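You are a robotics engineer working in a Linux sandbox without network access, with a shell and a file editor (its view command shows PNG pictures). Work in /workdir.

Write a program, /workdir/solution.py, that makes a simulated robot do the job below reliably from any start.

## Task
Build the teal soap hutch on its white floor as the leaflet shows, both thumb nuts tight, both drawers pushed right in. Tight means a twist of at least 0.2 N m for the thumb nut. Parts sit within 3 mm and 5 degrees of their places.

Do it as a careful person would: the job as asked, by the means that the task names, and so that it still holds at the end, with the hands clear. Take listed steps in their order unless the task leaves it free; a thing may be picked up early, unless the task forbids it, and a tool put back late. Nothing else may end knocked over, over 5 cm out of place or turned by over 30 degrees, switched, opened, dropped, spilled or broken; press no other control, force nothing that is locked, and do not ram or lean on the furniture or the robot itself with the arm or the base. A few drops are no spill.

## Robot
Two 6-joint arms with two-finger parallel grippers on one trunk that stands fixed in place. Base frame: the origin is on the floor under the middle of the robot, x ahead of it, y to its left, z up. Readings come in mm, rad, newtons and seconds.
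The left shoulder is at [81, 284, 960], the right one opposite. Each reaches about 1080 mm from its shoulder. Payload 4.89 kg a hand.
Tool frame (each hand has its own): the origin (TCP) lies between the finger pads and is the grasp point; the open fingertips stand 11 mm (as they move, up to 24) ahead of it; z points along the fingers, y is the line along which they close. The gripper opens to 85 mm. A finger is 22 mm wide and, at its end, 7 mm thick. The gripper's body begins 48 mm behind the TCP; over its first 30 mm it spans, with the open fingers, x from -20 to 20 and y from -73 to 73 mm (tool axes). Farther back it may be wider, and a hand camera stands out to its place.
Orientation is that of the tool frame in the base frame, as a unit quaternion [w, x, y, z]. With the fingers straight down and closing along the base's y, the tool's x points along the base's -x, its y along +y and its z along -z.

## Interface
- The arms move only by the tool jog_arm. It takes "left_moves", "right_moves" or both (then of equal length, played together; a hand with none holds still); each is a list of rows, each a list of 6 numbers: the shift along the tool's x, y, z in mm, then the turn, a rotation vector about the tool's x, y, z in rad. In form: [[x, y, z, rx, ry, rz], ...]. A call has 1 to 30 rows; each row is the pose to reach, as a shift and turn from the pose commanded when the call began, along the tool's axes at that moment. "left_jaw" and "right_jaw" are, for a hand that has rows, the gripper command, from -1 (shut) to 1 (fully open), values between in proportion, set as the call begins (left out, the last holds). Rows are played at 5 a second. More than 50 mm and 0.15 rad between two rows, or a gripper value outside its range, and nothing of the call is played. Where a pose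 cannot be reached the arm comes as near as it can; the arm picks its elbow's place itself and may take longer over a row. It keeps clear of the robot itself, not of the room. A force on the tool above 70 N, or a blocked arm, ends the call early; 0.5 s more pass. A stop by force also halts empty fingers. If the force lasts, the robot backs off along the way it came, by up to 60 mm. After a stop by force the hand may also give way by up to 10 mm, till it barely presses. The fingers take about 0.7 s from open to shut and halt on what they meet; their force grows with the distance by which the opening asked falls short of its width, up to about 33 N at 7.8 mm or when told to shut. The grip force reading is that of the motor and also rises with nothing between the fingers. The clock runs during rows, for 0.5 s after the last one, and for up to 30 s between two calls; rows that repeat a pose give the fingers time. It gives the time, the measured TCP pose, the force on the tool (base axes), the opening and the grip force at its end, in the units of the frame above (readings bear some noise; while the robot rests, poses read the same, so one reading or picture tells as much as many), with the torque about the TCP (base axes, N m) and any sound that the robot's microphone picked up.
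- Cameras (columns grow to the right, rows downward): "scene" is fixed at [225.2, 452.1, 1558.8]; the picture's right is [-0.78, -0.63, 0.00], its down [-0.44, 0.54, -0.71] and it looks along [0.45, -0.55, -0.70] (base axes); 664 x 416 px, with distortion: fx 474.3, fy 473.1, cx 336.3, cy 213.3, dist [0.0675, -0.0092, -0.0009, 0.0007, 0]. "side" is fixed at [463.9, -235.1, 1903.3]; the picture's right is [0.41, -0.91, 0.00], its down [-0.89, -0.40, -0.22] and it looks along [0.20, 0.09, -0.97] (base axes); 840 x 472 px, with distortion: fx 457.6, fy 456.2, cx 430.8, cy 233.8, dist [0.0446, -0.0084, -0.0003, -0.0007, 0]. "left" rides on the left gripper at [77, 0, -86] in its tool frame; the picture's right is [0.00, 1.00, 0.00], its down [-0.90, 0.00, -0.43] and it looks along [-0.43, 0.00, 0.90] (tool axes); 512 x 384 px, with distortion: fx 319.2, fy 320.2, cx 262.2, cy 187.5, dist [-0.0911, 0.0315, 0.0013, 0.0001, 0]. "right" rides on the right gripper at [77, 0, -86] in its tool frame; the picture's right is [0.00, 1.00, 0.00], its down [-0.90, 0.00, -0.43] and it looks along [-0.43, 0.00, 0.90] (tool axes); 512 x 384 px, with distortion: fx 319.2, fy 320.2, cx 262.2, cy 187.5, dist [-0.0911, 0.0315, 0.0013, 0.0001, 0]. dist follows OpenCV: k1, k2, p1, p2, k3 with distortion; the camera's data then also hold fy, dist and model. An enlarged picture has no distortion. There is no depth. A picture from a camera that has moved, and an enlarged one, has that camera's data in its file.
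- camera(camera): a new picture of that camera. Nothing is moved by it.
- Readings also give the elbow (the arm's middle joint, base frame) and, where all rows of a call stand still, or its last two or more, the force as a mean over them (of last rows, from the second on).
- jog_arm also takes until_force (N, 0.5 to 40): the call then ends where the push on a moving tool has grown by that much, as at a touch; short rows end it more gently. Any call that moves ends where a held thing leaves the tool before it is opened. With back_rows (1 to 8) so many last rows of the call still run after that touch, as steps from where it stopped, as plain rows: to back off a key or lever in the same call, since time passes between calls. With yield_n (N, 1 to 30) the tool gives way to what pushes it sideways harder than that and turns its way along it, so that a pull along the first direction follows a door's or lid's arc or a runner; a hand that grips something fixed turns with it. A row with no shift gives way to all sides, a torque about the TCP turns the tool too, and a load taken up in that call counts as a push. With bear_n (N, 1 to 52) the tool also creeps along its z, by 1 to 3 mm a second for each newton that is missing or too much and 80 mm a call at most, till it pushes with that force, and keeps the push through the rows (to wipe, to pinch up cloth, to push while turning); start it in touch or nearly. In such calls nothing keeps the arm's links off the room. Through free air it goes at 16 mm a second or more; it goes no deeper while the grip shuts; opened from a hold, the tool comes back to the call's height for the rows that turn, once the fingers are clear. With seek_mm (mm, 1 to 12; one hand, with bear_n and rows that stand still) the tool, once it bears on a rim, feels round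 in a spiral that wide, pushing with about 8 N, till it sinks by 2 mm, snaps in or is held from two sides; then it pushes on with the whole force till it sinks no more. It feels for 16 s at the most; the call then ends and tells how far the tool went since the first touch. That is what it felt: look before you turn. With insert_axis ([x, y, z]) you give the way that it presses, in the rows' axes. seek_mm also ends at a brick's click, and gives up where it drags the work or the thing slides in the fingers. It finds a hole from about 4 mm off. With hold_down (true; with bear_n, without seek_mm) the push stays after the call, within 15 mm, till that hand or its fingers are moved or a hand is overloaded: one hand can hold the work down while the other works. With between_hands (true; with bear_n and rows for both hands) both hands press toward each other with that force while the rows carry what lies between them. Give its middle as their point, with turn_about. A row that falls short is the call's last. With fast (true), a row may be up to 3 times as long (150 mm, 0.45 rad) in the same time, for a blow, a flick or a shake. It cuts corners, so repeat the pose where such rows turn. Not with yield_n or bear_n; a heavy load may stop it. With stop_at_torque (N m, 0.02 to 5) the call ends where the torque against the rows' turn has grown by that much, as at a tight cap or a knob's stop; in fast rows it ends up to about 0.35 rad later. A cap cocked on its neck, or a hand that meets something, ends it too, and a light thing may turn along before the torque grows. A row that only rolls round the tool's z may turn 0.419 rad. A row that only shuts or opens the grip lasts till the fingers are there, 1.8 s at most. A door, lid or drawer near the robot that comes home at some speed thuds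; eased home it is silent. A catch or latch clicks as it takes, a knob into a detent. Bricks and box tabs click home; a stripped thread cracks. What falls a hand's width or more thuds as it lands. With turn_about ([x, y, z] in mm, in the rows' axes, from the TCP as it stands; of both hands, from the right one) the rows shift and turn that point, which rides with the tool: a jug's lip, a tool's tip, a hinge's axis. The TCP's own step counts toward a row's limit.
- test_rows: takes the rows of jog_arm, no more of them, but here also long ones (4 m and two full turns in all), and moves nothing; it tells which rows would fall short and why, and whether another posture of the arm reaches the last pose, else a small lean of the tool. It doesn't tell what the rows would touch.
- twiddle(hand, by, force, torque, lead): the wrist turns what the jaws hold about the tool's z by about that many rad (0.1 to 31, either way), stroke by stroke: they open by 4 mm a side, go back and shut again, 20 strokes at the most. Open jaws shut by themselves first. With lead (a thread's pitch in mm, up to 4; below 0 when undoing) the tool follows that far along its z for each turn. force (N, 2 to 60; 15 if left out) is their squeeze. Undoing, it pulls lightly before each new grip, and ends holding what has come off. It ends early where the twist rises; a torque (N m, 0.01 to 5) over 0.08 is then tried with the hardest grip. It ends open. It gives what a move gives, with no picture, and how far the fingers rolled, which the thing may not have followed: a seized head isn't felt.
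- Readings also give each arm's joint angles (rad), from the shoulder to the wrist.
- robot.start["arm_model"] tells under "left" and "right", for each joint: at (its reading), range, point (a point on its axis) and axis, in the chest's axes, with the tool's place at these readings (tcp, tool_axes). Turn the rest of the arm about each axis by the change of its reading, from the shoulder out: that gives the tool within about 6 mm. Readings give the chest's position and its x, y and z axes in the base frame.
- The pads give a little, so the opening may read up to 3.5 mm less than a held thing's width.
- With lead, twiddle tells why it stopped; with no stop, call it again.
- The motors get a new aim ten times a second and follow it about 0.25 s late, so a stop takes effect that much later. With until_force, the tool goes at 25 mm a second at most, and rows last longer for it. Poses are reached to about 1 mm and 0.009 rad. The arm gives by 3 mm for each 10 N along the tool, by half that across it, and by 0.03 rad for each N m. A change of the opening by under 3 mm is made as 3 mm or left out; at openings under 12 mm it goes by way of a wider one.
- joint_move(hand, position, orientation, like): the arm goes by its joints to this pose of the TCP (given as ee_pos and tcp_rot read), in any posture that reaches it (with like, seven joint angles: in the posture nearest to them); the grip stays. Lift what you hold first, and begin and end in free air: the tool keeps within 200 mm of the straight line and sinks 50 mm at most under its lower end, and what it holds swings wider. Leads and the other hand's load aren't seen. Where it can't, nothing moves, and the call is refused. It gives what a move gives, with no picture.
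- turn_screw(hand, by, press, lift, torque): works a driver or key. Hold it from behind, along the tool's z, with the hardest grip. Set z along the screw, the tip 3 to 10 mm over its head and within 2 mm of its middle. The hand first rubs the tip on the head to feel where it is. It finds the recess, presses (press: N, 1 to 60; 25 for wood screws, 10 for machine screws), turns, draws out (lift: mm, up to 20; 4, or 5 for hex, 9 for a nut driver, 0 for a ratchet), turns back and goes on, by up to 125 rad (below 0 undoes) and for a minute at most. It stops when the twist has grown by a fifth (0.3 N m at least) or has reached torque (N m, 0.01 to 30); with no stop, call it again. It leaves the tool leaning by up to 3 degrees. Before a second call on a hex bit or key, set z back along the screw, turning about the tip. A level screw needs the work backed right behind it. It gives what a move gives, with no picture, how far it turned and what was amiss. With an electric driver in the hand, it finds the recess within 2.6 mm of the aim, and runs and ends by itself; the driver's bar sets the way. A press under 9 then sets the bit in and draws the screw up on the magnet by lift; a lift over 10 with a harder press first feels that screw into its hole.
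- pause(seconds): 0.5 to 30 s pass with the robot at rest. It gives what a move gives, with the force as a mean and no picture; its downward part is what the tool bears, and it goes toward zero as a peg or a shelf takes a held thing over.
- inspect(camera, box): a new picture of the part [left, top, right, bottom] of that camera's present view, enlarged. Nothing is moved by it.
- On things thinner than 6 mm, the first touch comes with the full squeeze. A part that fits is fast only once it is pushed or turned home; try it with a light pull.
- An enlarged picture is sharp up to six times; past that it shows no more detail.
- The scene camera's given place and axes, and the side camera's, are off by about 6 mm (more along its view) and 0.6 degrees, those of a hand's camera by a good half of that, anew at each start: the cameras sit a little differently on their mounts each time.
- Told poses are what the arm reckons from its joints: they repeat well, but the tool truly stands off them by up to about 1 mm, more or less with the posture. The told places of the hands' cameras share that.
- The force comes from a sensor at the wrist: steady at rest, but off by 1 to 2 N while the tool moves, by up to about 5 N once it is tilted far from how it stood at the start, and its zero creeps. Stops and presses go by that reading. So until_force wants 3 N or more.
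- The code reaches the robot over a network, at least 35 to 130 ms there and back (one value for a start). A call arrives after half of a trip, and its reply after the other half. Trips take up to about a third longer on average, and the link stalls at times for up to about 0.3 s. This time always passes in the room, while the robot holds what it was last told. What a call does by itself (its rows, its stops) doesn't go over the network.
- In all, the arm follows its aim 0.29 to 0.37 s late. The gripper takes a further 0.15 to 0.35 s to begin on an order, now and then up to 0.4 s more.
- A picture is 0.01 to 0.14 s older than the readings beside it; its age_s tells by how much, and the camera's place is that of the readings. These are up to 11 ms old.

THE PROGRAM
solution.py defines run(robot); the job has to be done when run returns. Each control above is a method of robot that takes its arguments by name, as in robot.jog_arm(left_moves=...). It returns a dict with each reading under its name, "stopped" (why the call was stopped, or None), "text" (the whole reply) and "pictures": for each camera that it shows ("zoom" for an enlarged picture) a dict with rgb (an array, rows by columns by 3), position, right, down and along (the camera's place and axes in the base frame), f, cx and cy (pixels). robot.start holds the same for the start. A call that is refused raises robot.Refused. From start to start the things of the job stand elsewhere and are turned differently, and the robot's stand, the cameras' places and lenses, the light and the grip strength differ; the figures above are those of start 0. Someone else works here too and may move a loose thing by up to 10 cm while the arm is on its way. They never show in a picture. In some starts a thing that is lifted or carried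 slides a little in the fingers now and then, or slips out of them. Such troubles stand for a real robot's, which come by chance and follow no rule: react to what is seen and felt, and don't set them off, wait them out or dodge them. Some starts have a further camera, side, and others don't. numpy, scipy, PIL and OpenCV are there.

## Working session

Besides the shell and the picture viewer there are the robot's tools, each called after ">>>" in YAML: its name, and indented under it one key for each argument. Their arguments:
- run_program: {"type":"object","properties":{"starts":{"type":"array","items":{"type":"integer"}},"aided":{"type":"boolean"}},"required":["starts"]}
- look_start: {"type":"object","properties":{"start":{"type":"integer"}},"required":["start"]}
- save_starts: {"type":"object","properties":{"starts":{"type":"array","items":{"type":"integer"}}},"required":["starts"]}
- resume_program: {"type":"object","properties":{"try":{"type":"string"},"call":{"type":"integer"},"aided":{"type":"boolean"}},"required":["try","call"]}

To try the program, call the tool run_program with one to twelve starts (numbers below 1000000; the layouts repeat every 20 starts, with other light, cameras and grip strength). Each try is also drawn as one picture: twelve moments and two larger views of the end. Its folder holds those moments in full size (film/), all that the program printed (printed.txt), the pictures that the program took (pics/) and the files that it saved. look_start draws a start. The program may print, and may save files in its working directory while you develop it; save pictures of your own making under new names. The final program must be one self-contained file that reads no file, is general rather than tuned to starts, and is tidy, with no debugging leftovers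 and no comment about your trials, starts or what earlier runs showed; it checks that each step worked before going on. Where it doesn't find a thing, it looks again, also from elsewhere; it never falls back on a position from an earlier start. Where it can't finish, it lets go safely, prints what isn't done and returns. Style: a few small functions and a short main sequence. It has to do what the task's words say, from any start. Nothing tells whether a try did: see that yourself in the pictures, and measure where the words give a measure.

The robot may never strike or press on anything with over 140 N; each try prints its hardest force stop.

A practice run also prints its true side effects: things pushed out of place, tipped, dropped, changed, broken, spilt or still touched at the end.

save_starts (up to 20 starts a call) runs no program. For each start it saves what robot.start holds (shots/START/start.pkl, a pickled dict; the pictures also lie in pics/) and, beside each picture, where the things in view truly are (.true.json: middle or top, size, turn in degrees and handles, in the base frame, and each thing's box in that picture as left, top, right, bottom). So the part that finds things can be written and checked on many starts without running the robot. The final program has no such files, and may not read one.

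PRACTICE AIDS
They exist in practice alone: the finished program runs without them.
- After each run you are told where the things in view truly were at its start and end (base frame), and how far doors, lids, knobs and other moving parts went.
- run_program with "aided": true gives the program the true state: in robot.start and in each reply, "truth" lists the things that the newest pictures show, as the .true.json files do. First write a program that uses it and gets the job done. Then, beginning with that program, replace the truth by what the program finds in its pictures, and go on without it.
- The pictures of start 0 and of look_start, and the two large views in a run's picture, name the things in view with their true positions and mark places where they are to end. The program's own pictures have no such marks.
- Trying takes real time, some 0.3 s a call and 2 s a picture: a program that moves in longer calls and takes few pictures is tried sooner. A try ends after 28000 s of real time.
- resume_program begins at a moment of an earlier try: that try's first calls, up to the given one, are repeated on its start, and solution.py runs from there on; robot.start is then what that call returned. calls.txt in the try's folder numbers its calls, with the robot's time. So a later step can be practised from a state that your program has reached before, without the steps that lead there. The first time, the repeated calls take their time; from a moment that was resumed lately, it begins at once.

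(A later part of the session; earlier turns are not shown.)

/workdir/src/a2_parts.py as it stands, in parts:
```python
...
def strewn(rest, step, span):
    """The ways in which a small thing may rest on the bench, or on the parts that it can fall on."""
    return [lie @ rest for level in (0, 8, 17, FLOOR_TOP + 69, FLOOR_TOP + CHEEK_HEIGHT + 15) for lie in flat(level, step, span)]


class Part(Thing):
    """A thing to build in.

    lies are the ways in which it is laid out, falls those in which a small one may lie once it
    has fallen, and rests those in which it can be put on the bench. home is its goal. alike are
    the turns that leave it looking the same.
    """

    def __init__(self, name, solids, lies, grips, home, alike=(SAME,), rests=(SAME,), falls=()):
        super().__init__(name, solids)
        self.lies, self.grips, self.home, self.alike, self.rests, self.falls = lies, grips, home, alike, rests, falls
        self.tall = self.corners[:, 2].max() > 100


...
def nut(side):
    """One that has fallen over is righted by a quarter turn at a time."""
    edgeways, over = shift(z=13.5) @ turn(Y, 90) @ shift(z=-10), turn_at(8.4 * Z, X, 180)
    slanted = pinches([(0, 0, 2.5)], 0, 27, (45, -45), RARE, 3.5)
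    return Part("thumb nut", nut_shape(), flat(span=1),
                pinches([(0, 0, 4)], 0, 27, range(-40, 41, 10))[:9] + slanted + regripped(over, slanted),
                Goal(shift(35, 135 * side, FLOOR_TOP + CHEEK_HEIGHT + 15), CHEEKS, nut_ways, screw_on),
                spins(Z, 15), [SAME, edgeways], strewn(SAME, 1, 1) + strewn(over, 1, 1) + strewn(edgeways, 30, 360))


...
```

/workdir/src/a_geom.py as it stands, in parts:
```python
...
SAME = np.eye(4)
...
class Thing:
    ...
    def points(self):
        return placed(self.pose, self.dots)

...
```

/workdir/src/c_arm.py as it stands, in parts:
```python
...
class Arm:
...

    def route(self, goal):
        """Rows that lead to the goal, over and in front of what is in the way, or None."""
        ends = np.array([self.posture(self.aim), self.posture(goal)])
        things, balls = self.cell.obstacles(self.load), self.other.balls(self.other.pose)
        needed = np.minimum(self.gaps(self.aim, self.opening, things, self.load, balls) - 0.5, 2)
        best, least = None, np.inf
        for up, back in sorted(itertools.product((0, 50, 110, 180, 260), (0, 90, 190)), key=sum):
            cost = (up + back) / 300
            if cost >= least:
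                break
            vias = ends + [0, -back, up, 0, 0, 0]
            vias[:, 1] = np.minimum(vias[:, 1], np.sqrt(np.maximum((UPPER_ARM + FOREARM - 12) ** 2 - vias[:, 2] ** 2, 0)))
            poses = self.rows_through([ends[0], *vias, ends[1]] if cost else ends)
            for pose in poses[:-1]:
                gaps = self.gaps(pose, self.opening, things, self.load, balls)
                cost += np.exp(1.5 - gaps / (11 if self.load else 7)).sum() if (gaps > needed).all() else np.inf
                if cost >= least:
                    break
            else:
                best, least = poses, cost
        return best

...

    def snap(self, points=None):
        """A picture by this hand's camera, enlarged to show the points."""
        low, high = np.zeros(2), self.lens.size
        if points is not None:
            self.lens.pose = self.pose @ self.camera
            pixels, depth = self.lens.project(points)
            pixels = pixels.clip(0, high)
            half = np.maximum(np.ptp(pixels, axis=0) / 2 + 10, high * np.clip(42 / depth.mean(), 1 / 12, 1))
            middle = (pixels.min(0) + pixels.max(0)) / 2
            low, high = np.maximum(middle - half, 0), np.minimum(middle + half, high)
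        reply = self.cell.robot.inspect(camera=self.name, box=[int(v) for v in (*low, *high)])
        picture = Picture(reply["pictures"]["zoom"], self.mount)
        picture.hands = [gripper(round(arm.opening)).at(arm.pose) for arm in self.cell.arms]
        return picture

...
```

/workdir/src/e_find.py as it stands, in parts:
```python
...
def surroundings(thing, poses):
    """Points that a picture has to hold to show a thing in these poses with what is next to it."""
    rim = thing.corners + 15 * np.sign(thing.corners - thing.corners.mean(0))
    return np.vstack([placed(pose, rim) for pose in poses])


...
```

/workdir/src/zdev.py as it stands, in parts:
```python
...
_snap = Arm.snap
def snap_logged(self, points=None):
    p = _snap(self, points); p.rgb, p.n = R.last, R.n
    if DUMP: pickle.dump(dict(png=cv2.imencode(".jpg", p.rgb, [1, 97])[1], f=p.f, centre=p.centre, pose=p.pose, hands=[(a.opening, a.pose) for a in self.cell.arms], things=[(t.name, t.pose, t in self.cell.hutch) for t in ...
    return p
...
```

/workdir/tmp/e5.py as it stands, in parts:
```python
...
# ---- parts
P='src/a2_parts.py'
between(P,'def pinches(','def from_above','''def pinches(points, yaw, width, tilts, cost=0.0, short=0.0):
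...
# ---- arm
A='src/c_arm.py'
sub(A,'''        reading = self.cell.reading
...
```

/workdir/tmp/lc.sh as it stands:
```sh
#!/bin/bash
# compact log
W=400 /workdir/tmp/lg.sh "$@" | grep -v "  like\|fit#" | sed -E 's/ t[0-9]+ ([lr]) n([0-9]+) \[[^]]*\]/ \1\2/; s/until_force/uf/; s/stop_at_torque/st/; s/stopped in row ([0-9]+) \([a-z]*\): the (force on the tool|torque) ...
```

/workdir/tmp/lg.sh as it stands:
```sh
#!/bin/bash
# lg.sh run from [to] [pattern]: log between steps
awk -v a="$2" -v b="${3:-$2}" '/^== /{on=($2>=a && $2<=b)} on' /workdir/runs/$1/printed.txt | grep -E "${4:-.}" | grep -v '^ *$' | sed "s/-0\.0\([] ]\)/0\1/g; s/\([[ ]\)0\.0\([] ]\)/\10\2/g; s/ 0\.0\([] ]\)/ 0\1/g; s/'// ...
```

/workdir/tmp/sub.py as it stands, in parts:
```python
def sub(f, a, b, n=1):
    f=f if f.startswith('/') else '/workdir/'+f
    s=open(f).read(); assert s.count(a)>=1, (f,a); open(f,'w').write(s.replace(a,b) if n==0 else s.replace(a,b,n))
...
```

```bash
cd /workdir; cat tmp/sub.py; W=170 tmp/lc.sh 023_start56 10 11 | head -120
```

```text
def sub(f, a, b, n=1):
    f=f if f.startswith('/') else '/workdir/'+f
    s=open(f).read(); assert s.count(a)>=1, (f,a); open(f,'w').write(s.replace(a,b) if n==0 else s.replace(a,b,n))
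def between(f,a,b,new):
    f='/workdir/'+f; s=open(f).read(); i=s.index(a); j=s.index(b,i+1) if b else len(s); open(f,'w').write(s[:i]+new+s[j:])
== 10 nut from call 274
plan nut: right cost 6.5 pt [0 0 4] tilt 40 lean 0 1.8s
#275 r30 {jaw: -0.04} -> [692.2 52.8 941.9] F[0.6 2.5 1.0] T[-0.33 0.05 0.12] o41.6
#276 r7 {jaw: -0.04} -> [671.2 66.8 821.5] F[0.6 3.0 0.8] T[-0.38 0.05 0.14] o41.6
#278 r1  -> [670.2 80.2 804.9] F[0.7 2.8 1.2] T[-0.42 0.05 0.13] o41.6
#279 r10 {uf: 8} -> [670.7 111.0 767.9] F[1.2 2.3 0.7] T[-0.31 0.11 0.16] o41.6
#280 r3 {jaw: -1.0} -> [670.7 111.0 768.1] F[0.9 2.8 2.3] T[-0.36 0.06 0.10] o25.2
#281 r3  -> [670.5 110.8 797.5] F[0.4 2.1 0.2] T[-0.29 0.03 0.07] o25.2
#282 r23  -> [915.9 -223.4 1010.3] F[-0.6 3.3 0.5] T[-0.45 -0.04 -0.06] o25.2
#283 l17 {jaw: 1.0} -> [607.1 -129.9 1260.8] F[-0.8 0.3 2.4] T[-0.01 0.06 -0.02] o85.0
meas#285 nut held err [-1.7 0.6 -0.9] rel [0.3 0.8 -0.9] tilt 1 yaw -83.0 [-16.2 1.3 43.7 1.6 -2.5 75.1]
#286 r4  -> [932.7 -223.0 983.8] F[-0.2 3.6 0.7] T[-0.52 0.00 -0.04] o25.2
#289 l16 {jaw: 1.0} -> [794.3 303.0 1240.2] F[-0.7 -0.2 2.9] T[0.27 0.02 0.09] o85.0
meas#290 nut held err [-1.5 0.1 0.5] rel [0.5 0.3 0.5] tilt 2 yaw -83.0 [-0.1 0.4 17.1 -0.1 0 74.8]
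#291 r1 {uf: 7} -> [932.5 -223.0 982.2] F[-0.7 3.1 1.6] T[-0.54 -0.05 -0.06] o25.2
#292 r8 {uf: 7} -> [932.4 -222.8 973.2] F[0.3 3.1 -0.1] T[-0.37 0.02 0.00] o25.2
#293 r6 {uf: 4} -> [932.9 -222.7 972.3] F[0.2 3.0 1.9] T[-0.40 0.00 -0.05] o25.2 STOP5
meas#295 nut held err [-2.4 0.3 0] rel [-0.4 0.5 0.5] tilt 0 yaw -83.0 [0.1 1.0 5.6 2.0 -2.1 74.9]
#296 r19 {st: 0.3, jaw: -1.0} -> [932.3 -222.5 972.7] F[-0.7 3.2 1.3] T[-0.18 0.09 -0.12] o25.2 STOP6
#297 r5 {jaw: -0.04} -> [932.6 -222.0 966.6] F[0 3.4 0.7] T[-0.45 0.01 0.00] o41.6
#298 r19 {st: 0.3, jaw: -1.0} -> [928.1 -217.8 967.1] F[-0.2 2.9 -1.4] T[-0.29 -0.32 -0.21] o25.2 STOP17
#299 r3 {jaw: -0.04} -> [928.1 -217.7 967.1] F[-0.9 2.5 -1.8] T[-0.31 -0.22 -0.21] o41.6
#300 r9 {uf: 5} -> [904.8 -215.2 1000.1] F[-1.6 2.6 -1.3] T[-0.30 -0.27 -0.19] o41.6
meas#302 nut free err [-1.4 -0.4 0.7] rel [0.2 -0.2 0.7] tilt 0 yaw -167.0 [0.3 -0.3 6.3 -2.2 -0.3 74.8]
plan nut: right cost 6.2 pt [0 0 4] tilt 40 lean 0 0.8s
#303 r3 {jaw: -0.04} -> [880.1 -200.8 1025.5] F[-1.7 2.4 -2.1] T[-0.30 -0.36 -0.20] o41.6
#305 r1  -> [892.8 -205.5 1009.7] F[-2.3 2.8 -1.7] T[-0.32 -0.38 -0.23] o41.6
#306 r10 {uf: 8} -> [923.8 -214.2 973.6] F[-2.6 2.7 -1.4] T[-0.31 -0.38 -0.20] o41.6
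#307 r3 {jaw: -1.0} -> [923.7 -214.0 973.5] F[-2.1 3.6 -1.9] T[-0.38 -0.40 -0.23] o25.2
#308 r3  -> [923.3 -213.8 1003.6] F[-1.3 2.8 -7.8] T[-0.39 -0.35 -0.23] o25.2
#309 r26  -> [915.6 -223.3 1010.9] F[0 3.4 0] T[-0.38 0.00 0.00] o26.0
#310 l16 {jaw: 1.0} -> [607.1 -131.6 1260.3] F[-1.0 0.1 2.7] T[0.04 0.08 0.00] o85.0
meas#312 nut held err [-4.8 -2.8 5.7] rel [39.7 -104.1 13.7] tilt 15 yaw -83.0 [-18.4 -0.5 44.3 0.3 -0.2 75.5]
#313 r5  -> [933.1 -222.1 982.9] F[-0.5 3.3 0.5] T[-0.44 -0.01 -0.03] o26.0
#316 l16 {jaw: 1.0} -> [793.7 303.1 1240.3] F[-0.9 -0.5 2.9] T[0.29 0.02 0.11] o85.0
meas#317 nut held err [-5.8 -0.8 -0.6] rel [38.7 -102.1 7.4] tilt 15 yaw -84.0 [-2.7 1.2 10.1 -6.0 7.3 74.9]
#318 r6  -> [934.1 -228.2 987.8] F[-0.7 4.3 -1.2] T[-0.32 -0.09 -0.12] o26.0
#321 l13 {jaw: 1.0} -> [647.0 -51.2 1246.3] F[-0.7 0 3.1] T[0.10 0.14 0.00] o85.0
meas#322 nut held err [-5.6 2.2 -0.2] rel [38.9 -99.1 7.8] tilt 9 yaw -84.0 [-0.2 3.4 16.4 -0.4 0.2 75.0]
#323 r1  -> [934.4 -231.5 987.2] F[-0.3 4.3 0] T[-0.44 -0.01 -0.07] o26.0
#326 l11 {jaw: 1.0} -> [833.6 154.8 1171.3] F[-1.0 -0.3 2.9] T[0.27 0.01 0.11] o84.8
meas#327 nut held err [-5.8 7.0 0.8] rel [38.7 -94.3 8.8] tilt 9 yaw -84.0 [0.6 4.3 16.4 -0.5 0.3 75.1]
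#328 r4 {uf: 7} -> [933.8 -235.7 986.7] F[-0.5 4.1 -0.4] T[-0.38 -0.04 -0.09] o26.0
#329 r8 {uf: 7} -> [933.9 -235.6 978.2] F[0.2 3.7 0.6] T[-0.44 0.06 0.01] o26.0
#330 r7 {uf: 4} -> [933.8 -235.5 971.5] F[-0.7 3.9 -0.4] T[-0.36 -0.06 -0.09] o26.0
meas#332 nut held err [-5.0 3.5 -2.8] rel [39.5 -97.8 5.2] tilt 9 yaw -84.0 [0.4 -3.2 -2.2 -0.2 0 75.1]
#333 r2  -> [933.0 -232.3 980.7] F[-0.6 3.1 -0.4] T[-0.30 -0.04 -0.10] o26.0
#334 r2  -> [933.1 -232.1 989.6] F[-0.2 3.6 -0.6] T[-0.34 -0.01 -0.06] o26.0
#335 r4  -> [919.1 -232.6 1017.6] F[-0.4 3.4 -0.8] T[-0.26 -0.05 -0.07] o26.0
meas#337 nut held err [-0.7 6.8 -2.6] rel [43.8 -94.5 5.4] tilt 9 yaw -84.0 [-10.4 2.8 44.0 -1.7 2.0 75.0]
#338 r4  -> [929.1 -236.8 989.1] F[-0.3 4.0 -0.2] T[-0.38 -0.01 -0.06] o26.0
#341 l11 {jaw: 1.0} -> [647.0 -51.1 1246.7] F[-0.7 0 2.7] T[0.08 0.10 0.01] o85.0
meas#342 nut held err [-4.1 1.6 -1.4] rel [40.4 -99.7 6.6] tilt 8 yaw -84.0 [-3.8 -5.4 17.2 -1.5 1.9 75.2]
#343 r2  -> [932.1 -232.9 987.1] F[-0.9 3.7 0.1] T[-0.41 -0.05 -0.11] o26.0
#346 l11 {jaw: 1.0} -> [833.4 154.7 1170.5] F[-1.0 -0.1 3.1] T[0.28 0.01 0.11] o85.0
meas#347 nut held err [-4.9 1.7 -0.9] rel [39.6 -99.6 7.1] tilt 7 yaw -84.0 [-0.5 0 16.7 0 0.1 75.2]
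#348 r1 {uf: 7} -> [932.1 -232.9 987.3] F[-0.9 4.1 -0.2] T[-0.38 -0.05 -0.12] o26.0
#349 r8 {uf: 7} -> [932.4 -232.7 977.9] F[0 4.1 0.3] T[-0.41 0.03 -0.04] o26.0
#350 r7 {uf: 4} -> [932.4 -232.5 972.3] F[0.2 3.9 0.3] T[-0.40 0.07 0.00] o26.0
meas#352 nut held err [-2.6 -0.4 -7.9] rel [41.9 -101.7 0] tilt 7 yaw -84.0 [1.9 -1.9 -5.4 0.7 -0.9 75.2]
#353 r2  -> [930.6 -229.4 985.2] F[-0.6 3.6 -0.8] T[-0.30 -0.06 -0.09] o26.0
#354 r2  -> [930.7 -229.5 994.0] F[-0.5 4.3 -0.7] T[-0.35 -0.02 -0.10] o26.0
#355 r4  -> [915.9 -230.4 1022.7] F[-0.1 3.9 -0.7] T[-0.32 0.00 -0.05] o26.0
meas#357 nut held err [-0.1 1.5 -3.3] rel [44.4 -99.8 4.7] tilt 7 yaw -84.0 [-12.7 1.7 49.3 -0.3 0.4 75.3]
#358 r5  -> [928.5 -232.7 989.9] F[-0.5 4.0 -0.3] T[-0.36 -0.03 -0.08] o26.0
#361 l11 {jaw: 1.0} -> [646.5 -51.2 1246.2] F[-0.6 0 2.6] T[0.09 0.11 0.00] o85.0
meas#362 nut held err [-3.5 3.1 -0.8] rel [41.0 -98.2 7.2] tilt 7 yaw -84.0 [-3.1 0.4 18.8 -0.4 0.3 75.3]
#363 r1  -> [931.4 -232.9 987.3] F[-0.7 4.0 0.3] T[-0.43 -0.03 -0.12] o26.0
#366 l11 {jaw: 1.0} -> [833.5 155.3 1170.3] F[-0.8 -0.4 2.8] T[0.26 0.03 0.09] o85.0
meas#367 nut held err [-5.6 3.6 0] rel [38.9 -97.7 8.0] tilt 7 yaw -84.0 [-2.2 0.9 16.6 -0.4 0.3 75.3]
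#368 r2 {uf: 7} -> [933.5 -232.9 986.2] F[-0.4 4.0 0.3] T[-0.44 -0.01 -0.09] o26.0
#369 r8 {uf: 7} -> [933.6 -232.6 977.5] F[-0.2 3.9 0.4] T[-0.44 0.02 -0.04] o26.0
#370 r7 {uf: 4} -> [933.8 -232.5 971.6] F[0.1 4.0 0] T[-0.40 0.02 -0.02] o26.0
meas#372 nut held err [-6.5 1.6 -2.8] rel [38.0 -99.7 5.2] tilt 7 yaw -84.0 [-1.1 -0.2 -1.2 -0.4 0.3 75.3]
#373 r2  -> [934.6 -231.7 979.7] F[-0.5 4.0 -0.5] T[-0.35 -0.05 -0.09] o26.0
#374 r2  -> [934.7 -231.7 988.8] F[-0.3 3.9 -0.5] T[-0.35 -0.01 -0.08] o26.0
#375 r4  -> [920.0 -232.7 1016.6] F[-0.1 3.9 -0.7] T[-0.30 -0.01 -0.05] o26.0
meas#377 nut held err [-2.5 9.2 -0.5] rel [42.0 -92.1 7.5] tilt 7 yaw -85.0 [-11.1 7.4 46.1 0 0.1 75.3]
#378 r5  -> [930.9 -240.2 986.8] F[-0.1 3.8 0.3] T[-0.43 0.04 -0.02] o26.0
#381 l11 {jaw: 1.0} -> [646.4 -50.8 1245.5] F[-0.3 0 2.6] T[0.08 0.14 -0.01] o85.0
meas#382 nut held err [-2.6 1.5 -0.5] rel [41.9 -99.8 7.5] tilt 7 yaw -85.0 [-0.1 -8.0 16.1 0.9 -1.2 75.3]
#383 r2  -> [930.9 -231.3 987.9] F[-0.3 3.6 0] T[-0.37 -0.01 -0.05] o26.0
#386 l11 {jaw: 1.0} -> [833.5 154.7 1170.8] F[-0.6 -0.2 3.0] T[0.28 0.04 0.07] o85.0
meas#387 nut held err [-6.1 3.2 0] rel [38.4 -98.1 8.0] tilt 7 yaw -84.0 [-3.7 1.5 17.6 -0.1 0 75.4]
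#388 r1  -> [934.4 -232.7 986.3] F[-0.6 4.5 -0.1] T[-0.44 -0.02 -0.13] o26.0
#391 l11 {jaw: 1.0} -> [646.1 -50.6 1245.3] F[-0.8 -0.1 2.5] T[0.08 0.07 0.03] o84.8
meas#392 nut held err [-5.1 6.8 0.8] rel [39.5 -94.5 8.8] tilt 7 yaw -84.0 [0.4 4.1 16.4 -0.1 0 75.4]
#393 r5 {uf: 7} -> [934.1 -237.5 986.0] F[-0.1 3.9 0.1] T[-0.40 0.01 -0.05] o26.0
#394 r8 {uf: 7} -> [934.0 -237.2 977.3] F[0.1 3.4 0.2] T[-0.36 0.05 0.02] o26.0
#395 r6 {uf: 4} -> [934.0 -237.4 970.8] F[-0.1 3.9 0.3] T[-0.43 0.04 -0.02] o26.0
meas#397 nut held err [-3.9 2.4 -1.2] rel [40.6 -98.9 6.8] tilt 7 yaw -84.0 [1.5 -5.3 -0.6 -0.1 -0.1 75.4]
#398 r2  -> [932.5 -232.6 978.5] F[-0.3 3.5 -0.6] T[-0.32 -0.03 -0.07] o26.0
#399 r2  -> [932.4 -232.4 987.8] F[-0.5 4.1 -0.8] T[-0.35 -0.04 -0.09] o26.0
#400 r4  -> [917.4 -231.7 1015.4] F[0.5 4.1 -0.5] T[-0.34 0.07 -0.01] o26.0
meas#402 nut held err [-1.2 0.4 0.3] rel [43.3 -100.9 8.3] tilt 7 yaw -84.0 [-12.8 -1.3 44.9 0 0.4 75.3]
#403 r4  -> [929.6 -230.0 987.0] F[-0.4 3.8 0.3] T[-0.41 -0.01 -0.06] o26.0
#406 l11 {jaw: 1.0} -> [833.7 154.9 1171.2] F[-0.7 -0.4 2.7] T[0.27 0.03 0.08] o85.0
meas#407 nut held err [-2.8 1.1 1.0] rel [41.8 -100.2 9.0] tilt 7 yaw -84.0 [-1.4 1.3 16.6 -0.1 0.3 75.3]
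#408 r2 {uf: 7} -> [931.9 -230.9 986.2] F[0.1 3.7 0.1] T[-0.38 0.03 -0.01] o26.0
#409 r8 {uf: 7} -> [932.1 -230.9 977.5] F[0 4.1 0.5] T[-0.49 0.05 -0.03] o26.0
#410 r7 {uf: 4} -> [932.0 -230.6 971.2] F[0.5 4.0 0.8] T[-0.49 0.08 0.03] o26.0
meas#412 nut held err [-3.1 1.5 -2.7] rel [41.4 -99.8 5.3] tilt 7 yaw -85.0 [0.3 0.7 -2.1 -0.1 0.3 75.3]
#413 r2  -> [932.5 -231.4 979.9] F[-0.5 3.7 -0.8] T[-0.30 -0.03 -0.08] o26.0
#414 r2  -> [932.6 -231.2 989.5] F[-0.5 3.6 -0.5] T[-0.34 -0.05 -0.11] o26.0
#415 r5  -> [916.5 -231.2 1016.8] F[-0.4 4.0 -0.1] T[-0.38 0.00 -0.10] o26.0
meas#417 nut held err [-1.8 4.9 -2.3] rel [42.7 -96.4 5.6] tilt 7 yaw -85.0 [-14.4 3.1 44.2 -0.2 0.5 75.3]
#418 r5  -> [930.5 -234.3 988.4] F[-0.1 3.9 0.4] T[-0.44 0.04 -0.03] o26.0
#421 l11 {jaw: 1.0} -> [646.2 -50.7 1245.9] F[-0.9 0.1 2.6] T[0.08 0.07 0.01] o84.8
meas#422 nut held err [0.2 7.5 -0.8] rel [44.7 -93.8 7.2] tilt 7 yaw -85.0 [1.6 2.8 16.8 -0.3 0.4 75.3]
#423 r1  -> [928.8 -236.6 987.4] F[-0.5 3.4 -0.2] T[-0.34 -0.01 -0.07] o26.0
#426 l11 {jaw: 1.0} -> [833.4 155.6 1170.0] F[-1.2 -0.4 3.4] T[0.34 0.01 0.14] o85.0
meas#427 nut held err [-1.5 8.0 -2.1] rel [43.0 -93.3 5.9] tilt 7 yaw -84.0 [-1.2 1.2 14.5 -0.4 0.5 75.4]
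#428 r2 {uf: 7} -> [928.5 -237.7 988.6] F[-0.2 3.6 -0.4] T[-0.32 0.02 -0.05] o25.6
#429 r8 {uf: 7} -> [928.7 -237.5 979.6] F[-0.2 4.0 -0.1] T[-0.43 -0.01 -0.07] o25.6
#430 r6 {uf: 4} -> [928.9 -237.3 973.3] F[-0.4 3.8 0.1] T[-0.38 0.01 -0.06] o25.6
meas#432 nut held err [-2.9 -1.4 -2.9] rel [41.6 -102.7 5.1] tilt 6 yaw -85.0 [-2.5 -9.1 -0.3 -0.2 0.2 75.0]
#433 r2  -> [930.7 -228.5 980.8] F[-0.5 3.6 -0.3] T[-0.35 -0.04 -0.08] o25.6
#434 r2  -> [930.8 -228.3 989.8] F[-0.3 3.9 -0.6] T[-0.32 -0.04 -0.08] o25.6
#435 r4  -> [916.4 -228.5 1017.2] F[0.2 3.7 -0.8] T[-0.29 0.03 -0.01] o25.6
the nut does not go in
```

```bash
cd /workdir/tmp; cp -r ../src src_v4; cat > e1.py <<'EOF'
from sub import *
sub('src/c_arm.py','''    def snap(self, points=None):
        """A picture by this hand's camera, enlarged to show the points."""''','''    def snap(self, points=None, field=84.0):
        """A picture by this hand's camera, enlarged to show the points; its sides are at least field over their depth of the whole."""''')
sub('src/c_arm.py','''np.clip(42 / depth.mean(), 1 / 12, 1))''','''np.clip(field / 2 / depth.mean(), 1 / 12, 1))''')
EOF
grep -n "snap(" ../src/*.py
```

```text
../src/c_arm.py:183:    def snap(self, points=None):
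../src/e_find.py:19:            cell.shots[arm].append(arm.snap())
../src/e_find.py:28:        pictures.append(arm.snap(surroundings(thing, [thing.pose]) if enlarged else None))
../src/f_build.py:8:    score, pose = likeness([arm.snap(part.points())], part, cell.others(part), spread, wobble=(0.1, 0.0003))
../src/f_build.py:60:    pictures = [plan.arm.snap(points), free.snap(points)]
../src/f_build.py:63:        pictures.append(free.snap(points))
../src/zdev.py:30:    p = _snap(self, points); p.rgb, p.n = R.last, R.n
```

```bash
cd /workdir/tmp; cat > e1.py <<'EOF'
from sub import *
sub('src/c_arm.py','''    def snap(self, points=None):
        """A picture by this hand's camera, enlarged to show the points."""''','''    def snap(self, points=None, detail=1.0):
        """A picture by this hand's camera, enlarged to show the points; at detail 1, a mm fills about 4 pixels at most."""''')
sub('src/c_arm.py','''np.clip(42 / depth.mean(), 1 / 12, 1))''','''np.clip(42 / detail / depth.mean(), 1 / 12, 1))''')
sub('src/e_find.py','''arm.snap(surroundings(thing, [thing.pose]) if enlarged else None))''','''arm.snap(surroundings(thing, [thing.pose]), thing.detail) if enlarged else arm.snap())''')
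sub('src/f_build.py','''[arm.snap(part.points())]''','''[arm.snap(part.points(), part.detail)]''')
sub('src/f_build.py','''[plan.arm.snap(points), free.snap(points)]''','''[plan.arm.snap(points, part.detail), free.snap(points, part.detail)]''')
sub('src/f_build.py','''pictures.append(free.snap(points))''','''pictures.append(free.snap(points, part.detail))''')
sub('src/a2_parts.py','''    the turns that leave it looking the same.
    """

    def __init__(self, name, solids, lies, grips, home, alike=(SAME,), rests=(SAME,), falls=()):
        super().__init__(name, solids)
        self.lies, self.grips, self.home, self.alike, self.rests, self.falls = lies, grips, home, alike, rests, falls
        self.tall = self.corners[:, 2].max() > 100''','''    the turns that leave it looking the same. detail is less if its edges are soft.
    """

    def __init__(self, name, solids, lies, grips, home, alike=(SAME,), rests=(SAME,), falls=(), detail=1.0):
        super().__init__(name, solids)
        self.lies, self.grips, self.home, self.alike, self.rests, self.falls = lies, grips, home, alike, rests, falls
        self.tall, self.detail = self.corners[:, 2].max() > 100, detail''')
sub('src/a2_parts.py','''strewn(edgeways, 30, 360))''','''strewn(edgeways, 30, 360), 0.45)''')
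sub('src/zdev.py','''def snap_logged(self, points=None):
    p = _snap(self, points);''','''def snap_logged(self, *a):
    p = _snap(self, *a);''')
# route with the wider of the two openings
sub('src/c_arm.py','''    def route(self, goal):
        """Rows that lead to the goal, over and in front of what is in the way, or None."""''','''    def route(self, goal, opening=None):
        """Rows that lead to the goal, over and in front of what is in the way, or None."""''')
EOF
python e1.py; grep -n "route(" ../src/*.py
```

```text
../src/c_arm.py:133:    def route(self, goal, opening=None):
../src/c_arm.py:165:        poses = self.route(goal)
../src/c_arm.py:178:        if apart(self.pose, self.rest)[0] < 20 or not self.route(self.rest):
../src/c_arm.py:219:            if self.gaps(pose, WIDE, self.cell.obstacles(), balls=balls).min() > 25 and self.route(pose):
```

```bash
cd /workdir/tmp; python - <<'EOF'
from sub import *
sub('src/c_arm.py','''    def route(self, goal, opening=None):''','''    def route(self, goal):''')
EOF
cd ..; python build.py dev; cd tmp; time OMP_NUM_THREADS=1 PYTHONHASHSEED=1 python mock.py 7 > m.txt; tail -3 m.txt | cut -c1-400
```

```text
1685 lines
                                                                                                                                                                                                                                                                                                                                                                                                                
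0#26:0.1 1#49:0.4 2#74:0.3 3#99:0.3 4#123:0.9 5#147:0.5 6#171:0.3 7#202:0.8 8#229:0.3 9#253:1.1 10#278:0.0 11#316:0.0 12#354:0.0 13#382:0.0 end #410 |  real 190s
TRUE [0.0, 0.0, 0.0, 0.0, 0.0, 0.0, 0.0, 0.0, 0.0, 0.0, 0.0, 0.0, 0.0, 0.0]
real	3m11.003s
user	3m9.350s
sys	0m0.827s
```

>>> run_program:
  starts: [60,62,63,65,66,67,69,72,74,76,77,78]
  aided: true

```text
start 60: the program ran to its end; ended at 376 s after 118 calls; force stops 0; side effects: none; picture: runs/025_start60/film.png
truly, at the start (base frame, mm): hutch dowel middle [650.0, 279.0, 762.0], turned -90.0 degrees; hutch dowel middle [650.0, 243.0, 762.0], turned -90.0 degrees; hutch dowel middle [650.0, 207.0, 762.0], turned -90.0 degrees; hutch dowel middle [650.0, 171.0, 762.0], turned -90.0 degrees; left cheek middle [830.0, 216.0, 840.0], turned -90.0 degrees; right cheek middle [830.0, 154.0, 840.0], turned -90.0 degrees; back panel middle [835.0, 285.0, 826.0], turned 0.0 degrees; divided shelf middle [920.0, -451.0, 761.0], turned -101.0 degrees; token drawer middle [712.0, -386.0, 765.0], turned -87.0 degrees; token drawer middle [730.0, -624.0, 765.0], turned -2.0 degrees; gallery rod middle [845.0, 85.0, 769.0], turned 0.0 degrees; hutch roof middle [669.0, -140.0, 761.0], turned -91.0 degrees; thumb nut middle [684.0, 69.0, 748.0], turned -171.0 degrees; thumb nut middle [703.0, 151.0, 748.0], turned 168.0 degrees; hutch floor middle [850.0, -130.0, 755.0], turned -90.0 degrees
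truly, at the end (base frame, mm): hutch dowel middle [650.0, 279.0, 762.0], turned -90.0 degrees; hutch dowel middle [650.0, 243.0, 762.0], turned -90.0 degrees; hutch dowel middle [650.0, 207.0, 762.0], turned -90.0 degrees; hutch dowel middle [655.0, 170.0, 767.0], turned -81.0 degrees; left cheek middle [830.0, 216.0, 840.0], turned -90.0 degrees; right cheek middle [830.0, 154.0, 840.0], turned -90.0 degrees; back panel middle [835.0, 285.0, 826.0], turned 0.0 degrees; divided shelf middle [920.0, -451.0, 761.0], turned -101.0 degrees; token drawer middle [712.0, -386.0, 765.0], turned -87.0 degrees; token drawer middle [730.0, -624.0, 765.0], turned -2.0 degrees; gallery rod middle [845.0, 85.0, 769.0], turned 0.0 degrees; hutch roof middle [669.0, -140.0, 761.0], turned -91.0 degrees; thumb nut middle [684.0, 69.0, 748.0], turned -171.0 degrees; thumb nut middle [703.0, 151.0, 748.0], turned 168.0 degrees
                                                                                                                                                                                                                                                                                                                                                                                                                                                                                                                                                                                                                                                                                                                                                                                                                                                                                                                                                                                                                                                                                                                                                                                                                                                                                                                                                                                                                                                                                                                                 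                                                                                                                                                                                                                                                                                                                                                                                                                                                                                                                                                                                                                                                                                                                                                                                                                                                        
FAILED #117   File "solution.py", line 1260, in search
    raise Failure(f"the {part.name} was not found again")
<run_path>.Failure: the dowel was not found again
 | LOST#33, search dowel#34 real 1306s

start 62: the program ran to its end; ended at 1398 s after 552 calls; force stops 0; side effects: none; picture: runs/025_start62/film.png
truly, at the start (base frame, mm): hutch dowel middle [650.0, 329.0, 762.0], turned -90.0 degrees; hutch dowel middle [650.0, 293.0, 762.0], turned -90.0 degrees; hutch dowel middle [650.0, 257.0, 762.0], turned -90.0 degrees; hutch dowel middle [650.0, 221.0, 762.0], turned -90.0 degrees; left cheek middle [830.0, 266.0, 840.0], turned -90.0 degrees; right cheek middle [830.0, 204.0, 840.0], turned -90.0 degrees; back panel middle [835.0, 335.0, 826.0], turned 0.0 degrees; divided shelf middle [908.0, -386.0, 761.0], turned 94.0 degrees; token drawer middle [712.0, -328.0, 765.0], turned -93.0 degrees; token drawer middle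 [690.0, -512.0, 765.0], turned -22.0 degrees; gallery rod middle [845.0, 135.0, 769.0], turned 0.0 degrees; hutch roof middle [685.0, -83.0, 761.0], turned -89.0 degrees; thumb nut middle [634.0, 114.0, 748.0], turned -106.0 degrees; thumb nut middle [709.0, 238.0, 748.0], turned 13.0 degrees; hutch floor middle [850.0, -80.0, 755.0], turned -90.0 degrees
truly, at the end (base frame, mm): hutch dowel middle [795.0, 55.0, 763.0], turned -97.0 degrees; hutch dowel middle [890.0, 54.0, 762.0], turned 160.0 degrees; hutch dowel middle [795.0, -215.0, 764.0], turned -126.0 degrees; hutch dowel middle [890.0, -216.0, 763.0], turned -165.0 degrees; left cheek middle [850.0, 51.0, 853.0], turned -91.0 degrees; right cheek middle [851.0, -211.0, 853.0], turned -91.0 degrees; back panel middle [925.0, -82.0, 839.0], turned -90.0 degrees; divided shelf middle [844.0, -80.0, 839.0], turned -90.0 degrees; token drawer middle [836.0, -14.0, 783.0], turned -90.0 degrees; token drawer middle [836.0, -146.0, 783.0], turned -90.0 degrees; gallery rod middle [791.0, -78.0, 850.0], turned -90.0 degrees; hutch roof middle [898.0, -80.0, 944.0], turned -90.0 degrees; thumb nut middle [886.0, -216.0, 946.0], turned -155.0 degrees; thumb nut middle [885.0, 54.0, 946.0], turned 23.0 degrees
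                                                                                                                                                                                                                                                                                                                                                                                                                                                                                                                                                                                                                                                                                                                                                                                                                                                                                                                                                                                                                                                                                                                                                                                                                                                                                                                                                                                                                                                                                                                                                                                                                                                                                                                                                                                                                                                                                                                                                                                                                                                                                                                                                                                                                                                                                                                                                                                                                                
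0#26:0.3 1#49:0.3 2#73:0.3 3#98:0.4 4#122:1.2 5#147:0.9 6#171:2.8 7#200:0.7 8#228:1.1 9#253:1.1 10#277:0.0 11#390:0.0 12#493:0.0 13#522:0.0 end #550 |  real 3010s

start 63: the program ran to its end; ended at 403 s after 111 calls; force stops 0; side effects: none; picture: runs/025_start63/film.png
truly, at the start (base frame, mm): hutch dowel middle [650.0, 329.0, 762.0], turned -90.0 degrees; hutch dowel middle [650.0, 293.0, 762.0], turned -90.0 degrees; hutch dowel middle [650.0, 257.0, 762.0], turned -90.0 degrees; hutch dowel middle [650.0, 221.0, 762.0], turned -90.0 degrees; left cheek middle [830.0, 266.0, 840.0], turned -90.0 degrees; right cheek middle [830.0, 204.0, 840.0], turned -90.0 degrees; back panel middle [835.0, 335.0, 826.0], turned 0.0 degrees; divided shelf middle [902.0, -423.0, 761.0], turned -90.0 degrees; token drawer middle [711.0, -325.0, 765.0], turned -90.0 degrees; token drawer middle [703.0, -494.0, 765.0], turned 73.0 degrees; gallery rod middle [845.0, 135.0, 769.0], turned 0.0 degrees; hutch roof middle [682.0, -87.0, 761.0], turned -96.0 degrees; thumb nut middle [646.0, 101.0, 748.0], turned -92.0 degrees; thumb nut middle [696.0, 205.0, 748.0], turned -141.0 degrees; hutch floor middle [850.0, -80.0, 755.0], turned -90.0 degrees
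truly, at the end (base frame, mm): hutch dowel middle [650.0, 329.0, 762.0], turned -90.0 degrees; hutch dowel middle [650.0, 293.0, 762.0], turned -90.0 degrees; hutch dowel middle [650.0, 257.0, 762.0], turned -90.0 degrees; hutch dowel middle [795.0, 17.0, 775.0], turned -143.0 degrees; left cheek middle [830.0, 266.0, 840.0], turned -90.0 degrees; right cheek middle [830.0, 204.0, 840.0], turned -90.0 degrees; back panel middle [835.0, 335.0, 826.0], turned 0.0 degrees; divided shelf middle [902.0, -423.0, 761.0], turned -90.0 degrees; token drawer middle [711.0, -325.0, 765.0], turned -90.0 degrees; token drawer middle [703.0, -494.0, 765.0], turned 73.0 degrees; gallery rod middle [845.0, 135.0, 769.0], turned 0.0 degrees; hutch roof middle [682.0, -87.0, 761.0], turned -96.0 degrees; thumb nut middle [646.0, 101.0, 748.0], turned -92.0 degrees; thumb nut middle [696.0, 205.0, 748.0], turned -141.0 degrees
                                                                                                                                                                                                                                                                                                                                                                                                                                                                                                                                                                                                                                                                                                                                                                                                                                                                                                                                                                                                                                                                                                                                                                                                                                                                                                                                                                                                                                                                                                                                 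                                                                                                                                                                                                                                                                                                                                                                                                                                                                                                                                                                                                                                                                                                                                                                                                                                                                
FAILED #110   File "solution.py", line 1079, in detour
    raise Failure(f"no hand gets at the {part.name}")
<run_path>.Failure: no hand gets at the dowel
 | LOST#33, search dowel#34 real 1399s

start 65: the program ran to its end; ended at 1465 s after 586 calls; force stops 0; side effects: none; picture: runs/025_start65/film.png
truly, at the start (base frame, mm): hutch dowel middle [650.0, 129.0, 762.0], turned -90.0 degrees; hutch dowel middle [650.0, 93.0, 762.0], turned -90.0 degrees; hutch dowel middle [650.0, 57.0, 762.0], turned -90.0 degrees; hutch dowel middle [650.0, 21.0, 762.0], turned -90.0 degrees; left cheek middle [830.0, 66.0, 840.0], turned -90.0 degrees; right cheek middle [830.0, 4.0, 840.0], turned -90.0 degrees; back panel middle [835.0, 135.0, 826.0], turned 0.0 degrees; divided shelf middle [905.0, -605.0, 761.0], turned -90.0 degrees; token drawer middle [699.0, -548.0, 765.0], turned -91.0 degrees; token drawer middle [711.0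, -755.0, 765.0], turned -33.0 degrees; gallery rod middle [845.0, -65.0, 769.0], turned 0.0 degrees; hutch roof middle [696.0, -259.0, 761.0], turned -91.0 degrees; thumb nut middle [632.0, -55.0, 748.0], turned 66.0 degrees; thumb nut middle [696.0, -11.0, 748.0], turned 9.0 degrees
truly, at the end (base frame, mm): hutch dowel middle [795.0, -145.0, 764.0], turned -39.0 degrees; hutch dowel middle [890.0, -146.0, 764.0], turned -160.0 degrees; hutch dowel middle [795.0, -415.0, 763.0], turned -96.0 degrees; hutch dowel middle [890.0, -416.0, 763.0], turned -95.0 degrees; left cheek middle [850.0, -150.0, 853.0], turned -91.0 degrees; right cheek middle [850.0, -412.0, 853.0], turned -90.0 degrees; back panel middle [924.0, -282.0, 839.0], turned 90.0 degrees; divided shelf middle [843.0, -281.0, 839.0], turned -90.0 degrees; token drawer middle [835.0, -215.0, 783.0], turned -90.0 degrees; token drawer middle [836.0, -347.0, 783.0], turned -90.0 degrees; gallery rod middle [790.0, -281.0, 850.0], turned 90.0 degrees; hutch roof middle [897.0, -280.0, 944.0], turned -90.0 degrees; thumb nut middle [885.0, -416.0, 946.0], turned -56.0 degrees; thumb nut middle [885.0, -147.0, 946.0], turned 58.0 degrees
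                                                                                                                                                                                                                                                                                                                                                                                                                                                                                                                                                                                                                                                                                                                                                                                                                                                                                                                                                                                                                                                                                                                                                                                                                                                                                                                                                                                                                                                                                                                                                                                                                                                                                                                                                                                                                                                                                                                                                                                                                                                                                                                                                                                                                                                                                                                                                                                                                               
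0#49:0.3 1#73:0.2 2#97:0.3 3#121:0.3 4#145:1.2 5#169:1.0 6#193:0.8 7#224:1.2 8#251:1.8 9#275:1.2 10#300:0.0 11#404:0.0 12#527:0.0 13#555:0.0 end #585 |  real 3124s

start 66: the program ran to its end; ended at 696 s after 296 calls; force stops 0; side effects: none; picture: runs/025_start66/film.png
truly, at the start (base frame, mm): hutch dowel middle [650.0, 329.0, 762.0], turned -90.0 degrees; hutch dowel middle [650.0, 293.0, 762.0], turned -90.0 degrees; hutch dowel middle [650.0, 257.0, 762.0], turned -90.0 degrees; hutch dowel middle [650.0, 221.0, 762.0], turned -90.0 degrees; left cheek middle [830.0, 266.0, 840.0], turned -90.0 degrees; right cheek middle [830.0, 204.0, 840.0], turned -90.0 degrees; back panel middle [835.0, 335.0, 826.0], turned 0.0 degrees; divided shelf middle [891.0, -376.0, 761.0], turned -91.0 degrees; token drawer middle [711.0, -325.0, 765.0], turned -90.0 degrees; token drawer middle [701.0, -510.0, 765.0], turned -175.0 degrees; gallery rod middle [845.0, 135.0, 769.0], turned 0.0 degrees; hutch roof middle [707.0, -94.0, 761.0], turned -90.0 degrees; thumb nut middle [631.0, 70.0, 748.0], turned -77.0 degrees; thumb nut middle [638.0, 121.0, 748.0], turned 119.0 degrees; hutch floor middle [850.0, -80.0, 755.0], turned -90.0 degrees
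truly, at the end (base frame, mm): hutch dowel middle [796.0, 58.0, 765.0], turned -162.0 degrees; hutch dowel middle [890.0, 53.0, 765.0], turned 168.0 degrees; hutch dowel middle [795.0, -214.0, 763.0], turned -96.0 degrees; hutch dowel middle [890.0, -215.0, 763.0], turned 173.0 degrees; left cheek middle [851.0, 149.0, 789.0], turned -90.0 degrees; right cheek middle [850.0, -208.0, 854.0], turned -91.0 degrees; back panel middle [917.0, -54.0, 902.0], turned -90.0 degrees; divided shelf middle [891.0, -376.0, 761.0], turned -91.0 degrees; token drawer middle [711.0, -325.0, 765.0], turned -90.0 degrees; token drawer middle [701.0, -510.0, 765.0], turned -175.0 degrees; gallery rod middle [845.0, 134.0, 769.0], turned 0.0 degrees; hutch roof middle [667.0, -104.0, 761.0], turned -90.0 degrees; thumb nut middle [631.0, 70.0, 748.0], turned -77.0 degrees; thumb nut middle [638.0, 121.0, 748.0], turned 119.0 degrees
                                                                                                                                                                                                                                                                                                                                                                                                                                                                                                                                                                                                                                                                                                                                                                                                                                                                                                                                                                                                                                                                                                                                                                                                                                                                                                                                                                                                                                                                                                                            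                                                                                                                                                                                                                                                                                                                                                                                                                                                                                                                                                                                                                                                                                                                                                                                                             
0#49:0.6 1#73:0.4 2#97:0.3 3#121:0.3 4#145:1.3 5#170:1.7 FAILED #295   File "solution.py", line 1079, in detour
    raise Failure(f"no hand gets at the {part.name}")
<run_path>.Failure: no hand gets at the back panel
 | search back pa#278 real 1493s

start 67: the program ran to its end; ended at 1729 s after 642 calls; force stops 0; side effects: none; picture: runs/025_start67/film.png
truly, at the start (base frame, mm): hutch dowel middle [650.0, 129.0, 762.0], turned -90.0 degrees; hutch dowel middle [650.0, 93.0, 762.0], turned -90.0 degrees; hutch dowel middle [650.0, 57.0, 762.0], turned -90.0 degrees; hutch dowel middle [650.0, 21.0, 762.0], turned -90.0 degrees; left cheek middle [830.0, 66.0, 840.0], turned -90.0 degrees; right cheek middle [830.0, 4.0, 840.0], turned -90.0 degrees; back panel middle [835.0, 135.0, 826.0], turned 0.0 degrees; divided shelf middle [911.0, -619.0, 761.0], turned -90.0 degrees; token drawer middle [710.0, -541.0, 765.0], turned -95.0 degrees; token drawer middle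 [724.0, -766.0, 765.0], turned 177.0 degrees; gallery rod middle [845.0, -65.0, 769.0], turned 0.0 degrees; hutch roof middle [678.0, -239.0, 761.0], turned 95.0 degrees; thumb nut middle [646.0, -47.0, 748.0], turned 47.0 degrees; thumb nut middle [710.0, 11.0, 748.0], turned 12.0 degrees
truly, at the end (base frame, mm): hutch dowel middle [795.0, -145.0, 763.0], turned -31.0 degrees; hutch dowel middle [890.0, -145.0, 763.0], turned -162.0 degrees; hutch dowel middle [795.0, -414.0, 763.0], turned -68.0 degrees; hutch dowel middle [890.0, -414.0, 764.0], turned 109.0 degrees; left cheek middle [850.0, -149.0, 853.0], turned -90.0 degrees; right cheek middle [850.0, -410.0, 853.0], turned -90.0 degrees; back panel middle [924.0, -279.0, 839.0], turned 90.0 degrees; divided shelf middle [841.0, -280.0, 839.0], turned -90.0 degrees; token drawer middle [836.0, -215.0, 783.0], turned -90.0 degrees; token drawer middle [836.0, -345.0, 783.0], turned -90.0 degrees; gallery rod middle [790.0, -281.0, 850.0], turned 90.0 degrees; hutch roof middle [897.0, -280.0, 944.0], turned -90.0 degrees; thumb nut middle [885.0, -414.0, 946.0], turned -72.0 degrees; thumb nut middle [885.0, -145.0, 946.0], turned -136.0 degrees
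                                                                                                                                                                                                                                                                                                                                                                                                                                                                                                                                                                                                                                                                                                                                                                                                                                                                                                                                                                                                                                                                                                                                                                                                                                                                                                                                                                                                                                                                                                                                                                                                                                                                                                                                                                                                                                                                                                                                                                                                                                                                                                                                                                                                                                                                                                                                        
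0#26:0.1 1#50:0.4 2#75:0.4 3#99:0.1 4#123:1.0 5#147:0.8 6#171:1.0 7#224:1.4 8#251:1.1 9#275:1.0 10#300:0.0 11#403:0.0 12#583:0.0 13#612:0.0 end #640 | LOST#412, search thumb n#413, LOST#438, search thumb n#439, LOST#463, search thumb n#464 real 3448s

start 69: the program ran to its end; ended at 1514 s after 590 calls; force stops 0; side effects: none; picture: runs/025_start69/film.png
truly, at the start (base frame, mm): hutch dowel middle [650.0, 279.0, 762.0], turned -90.0 degrees; hutch dowel middle [650.0, 243.0, 762.0], turned -90.0 degrees; hutch dowel middle [650.0, 207.0, 762.0], turned -90.0 degrees; hutch dowel middle [650.0, 171.0, 762.0], turned -90.0 degrees; left cheek middle [830.0, 216.0, 840.0], turned -90.0 degrees; right cheek middle [830.0, 154.0, 840.0], turned -90.0 degrees; back panel middle [835.0, 285.0, 826.0], turned 0.0 degrees; divided shelf middle [918.0, -485.0, 761.0], turned -93.0 degrees; token drawer middle [720.0, -367.0, 765.0], turned -94.0 degrees; token drawer middle [718.0, -584.0, 765.0], turned -144.0 degrees; gallery rod middle [845.0, 85.0, 769.0], turned 0.0 degrees; hutch roof middle [696.0, -134.0, 761.0], turned -88.0 degrees; thumb nut middle [646.0, 52.0, 748.0], turned 1.0 degrees; thumb nut middle [694.0, 135.0, 748.0], turned 148.0 degrees; hutch floor middle [850.0, -130.0, 755.0], turned -90.0 degrees
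truly, at the end (base frame, mm): hutch dowel middle [795.0, 6.0, 763.0], turned -110.0 degrees; hutch dowel middle [890.0, 5.0, 762.0], turned 154.0 degrees; hutch dowel middle [795.0, -264.0, 764.0], turned -68.0 degrees; hutch dowel middle [890.0, -264.0, 763.0], turned -97.0 degrees; left cheek middle [850.0, 1.0, 853.0], turned -90.0 degrees; right cheek middle [850.0, -260.0, 853.0], turned -90.0 degrees; back panel middle [924.0, -130.0, 839.0], turned -90.0 degrees; divided shelf middle [843.0, -130.0, 839.0], turned -90.0 degrees; token drawer middle [835.0, -63.0, 783.0], turned -90.0 degrees; token drawer middle [836.0, -195.0, 783.0], turned -90.0 degrees; gallery rod middle [790.0, -131.0, 850.0], turned 90.0 degrees; hutch roof middle [897.0, -129.0, 944.0], turned -90.0 degrees; thumb nut middle [885.0, -264.0, 946.0], turned -36.0 degrees; thumb nut middle [885.0, 5.0, 946.0], turned 143.0 degrees
                                                                                                                                                                                                                                                                                                                                                                                                                                                                                                                                                                                                                                                                                                                                                                                                                                                                                                                                                                                                                                                                                                                                                                                                                                                                                                                                                                                                                                                                                                                               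                                                                                                                                                                                                                                                                                                                                                                                                                                                                                                                                                                                                                                                                                                                                                                                                                                                                         
0#50:0.3 1#73:0.3 2#97:0.3 3#122:0.4 4#147:0.6 5#172:0.9 6#196:0.7 7#225:1.3 8#252:1.0 9#277:0.8 10#302:0.0 11#400:0.0 12#530:0.0 13#559:0.0 end #588 | LOST#32, search roof#33 real 3299s

start 72: the program ran to its end; ended at 1589 s after 706 calls; force stops 0; side effects: none; picture: runs/025_start72/film.png
truly, at the start (base frame, mm): hutch dowel middle [700.0, 229.0, 762.0], turned -90.0 degrees; hutch dowel middle [700.0, 193.0, 762.0], turned -90.0 degrees; hutch dowel middle [700.0, 157.0, 762.0], turned -90.0 degrees; hutch dowel middle [700.0, 121.0, 762.0], turned -90.0 degrees; left cheek middle [880.0, 166.0, 840.0], turned -90.0 degrees; right cheek middle [880.0, 104.0, 840.0], turned -90.0 degrees; back panel middle [885.0, 235.0, 826.0], turned 0.0 degrees; divided shelf middle [949.0, -495.0, 761.0], turned -89.0 degrees; token drawer middle [751.0, -415.0, 765.0], turned -95.0 degrees; token drawer middle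 [749.0, -607.0, 765.0], turned -83.0 degrees; gallery rod middle [895.0, 35.0, 769.0], turned 0.0 degrees; hutch roof middle [759.0, -180.0, 761.0], turned -89.0 degrees; thumb nut middle [679.0, -73.0, 748.0], turned -81.0 degrees; thumb nut middle [756.0, 114.0, 748.0], turned 13.0 degrees
truly, at the end (base frame, mm): hutch dowel middle [846.0, -44.0, 763.0], turned -98.0 degrees; hutch dowel middle [941.0, -45.0, 763.0], turned -142.0 degrees; hutch dowel middle [844.0, -314.0, 764.0], turned -140.0 degrees; hutch dowel middle [939.0, -316.0, 763.0], turned -142.0 degrees; left cheek middle [901.0, -48.0, 853.0], turned -90.0 degrees; right cheek middle [899.0, -311.0, 853.0], turned -91.0 degrees; back panel middle [974.0, -179.0, 839.0], turned 89.0 degrees; divided shelf middle [894.0, -179.0, 839.0], turned -91.0 degrees; token drawer middle [751.0, -415.0, 765.0], turned -95.0 degrees; token drawer middle [749.0, -607.0, 765.0], turned -83.0 degrees; gallery rod middle [840.0, -181.0, 850.0], turned 90.0 degrees; hutch roof middle [948.0, -181.0, 944.0], turned -91.0 degrees; thumb nut middle [934.0, -316.0, 946.0], turned -67.0 degrees; thumb nut middle [756.0, 114.0, 748.0], turned 13.0 degrees
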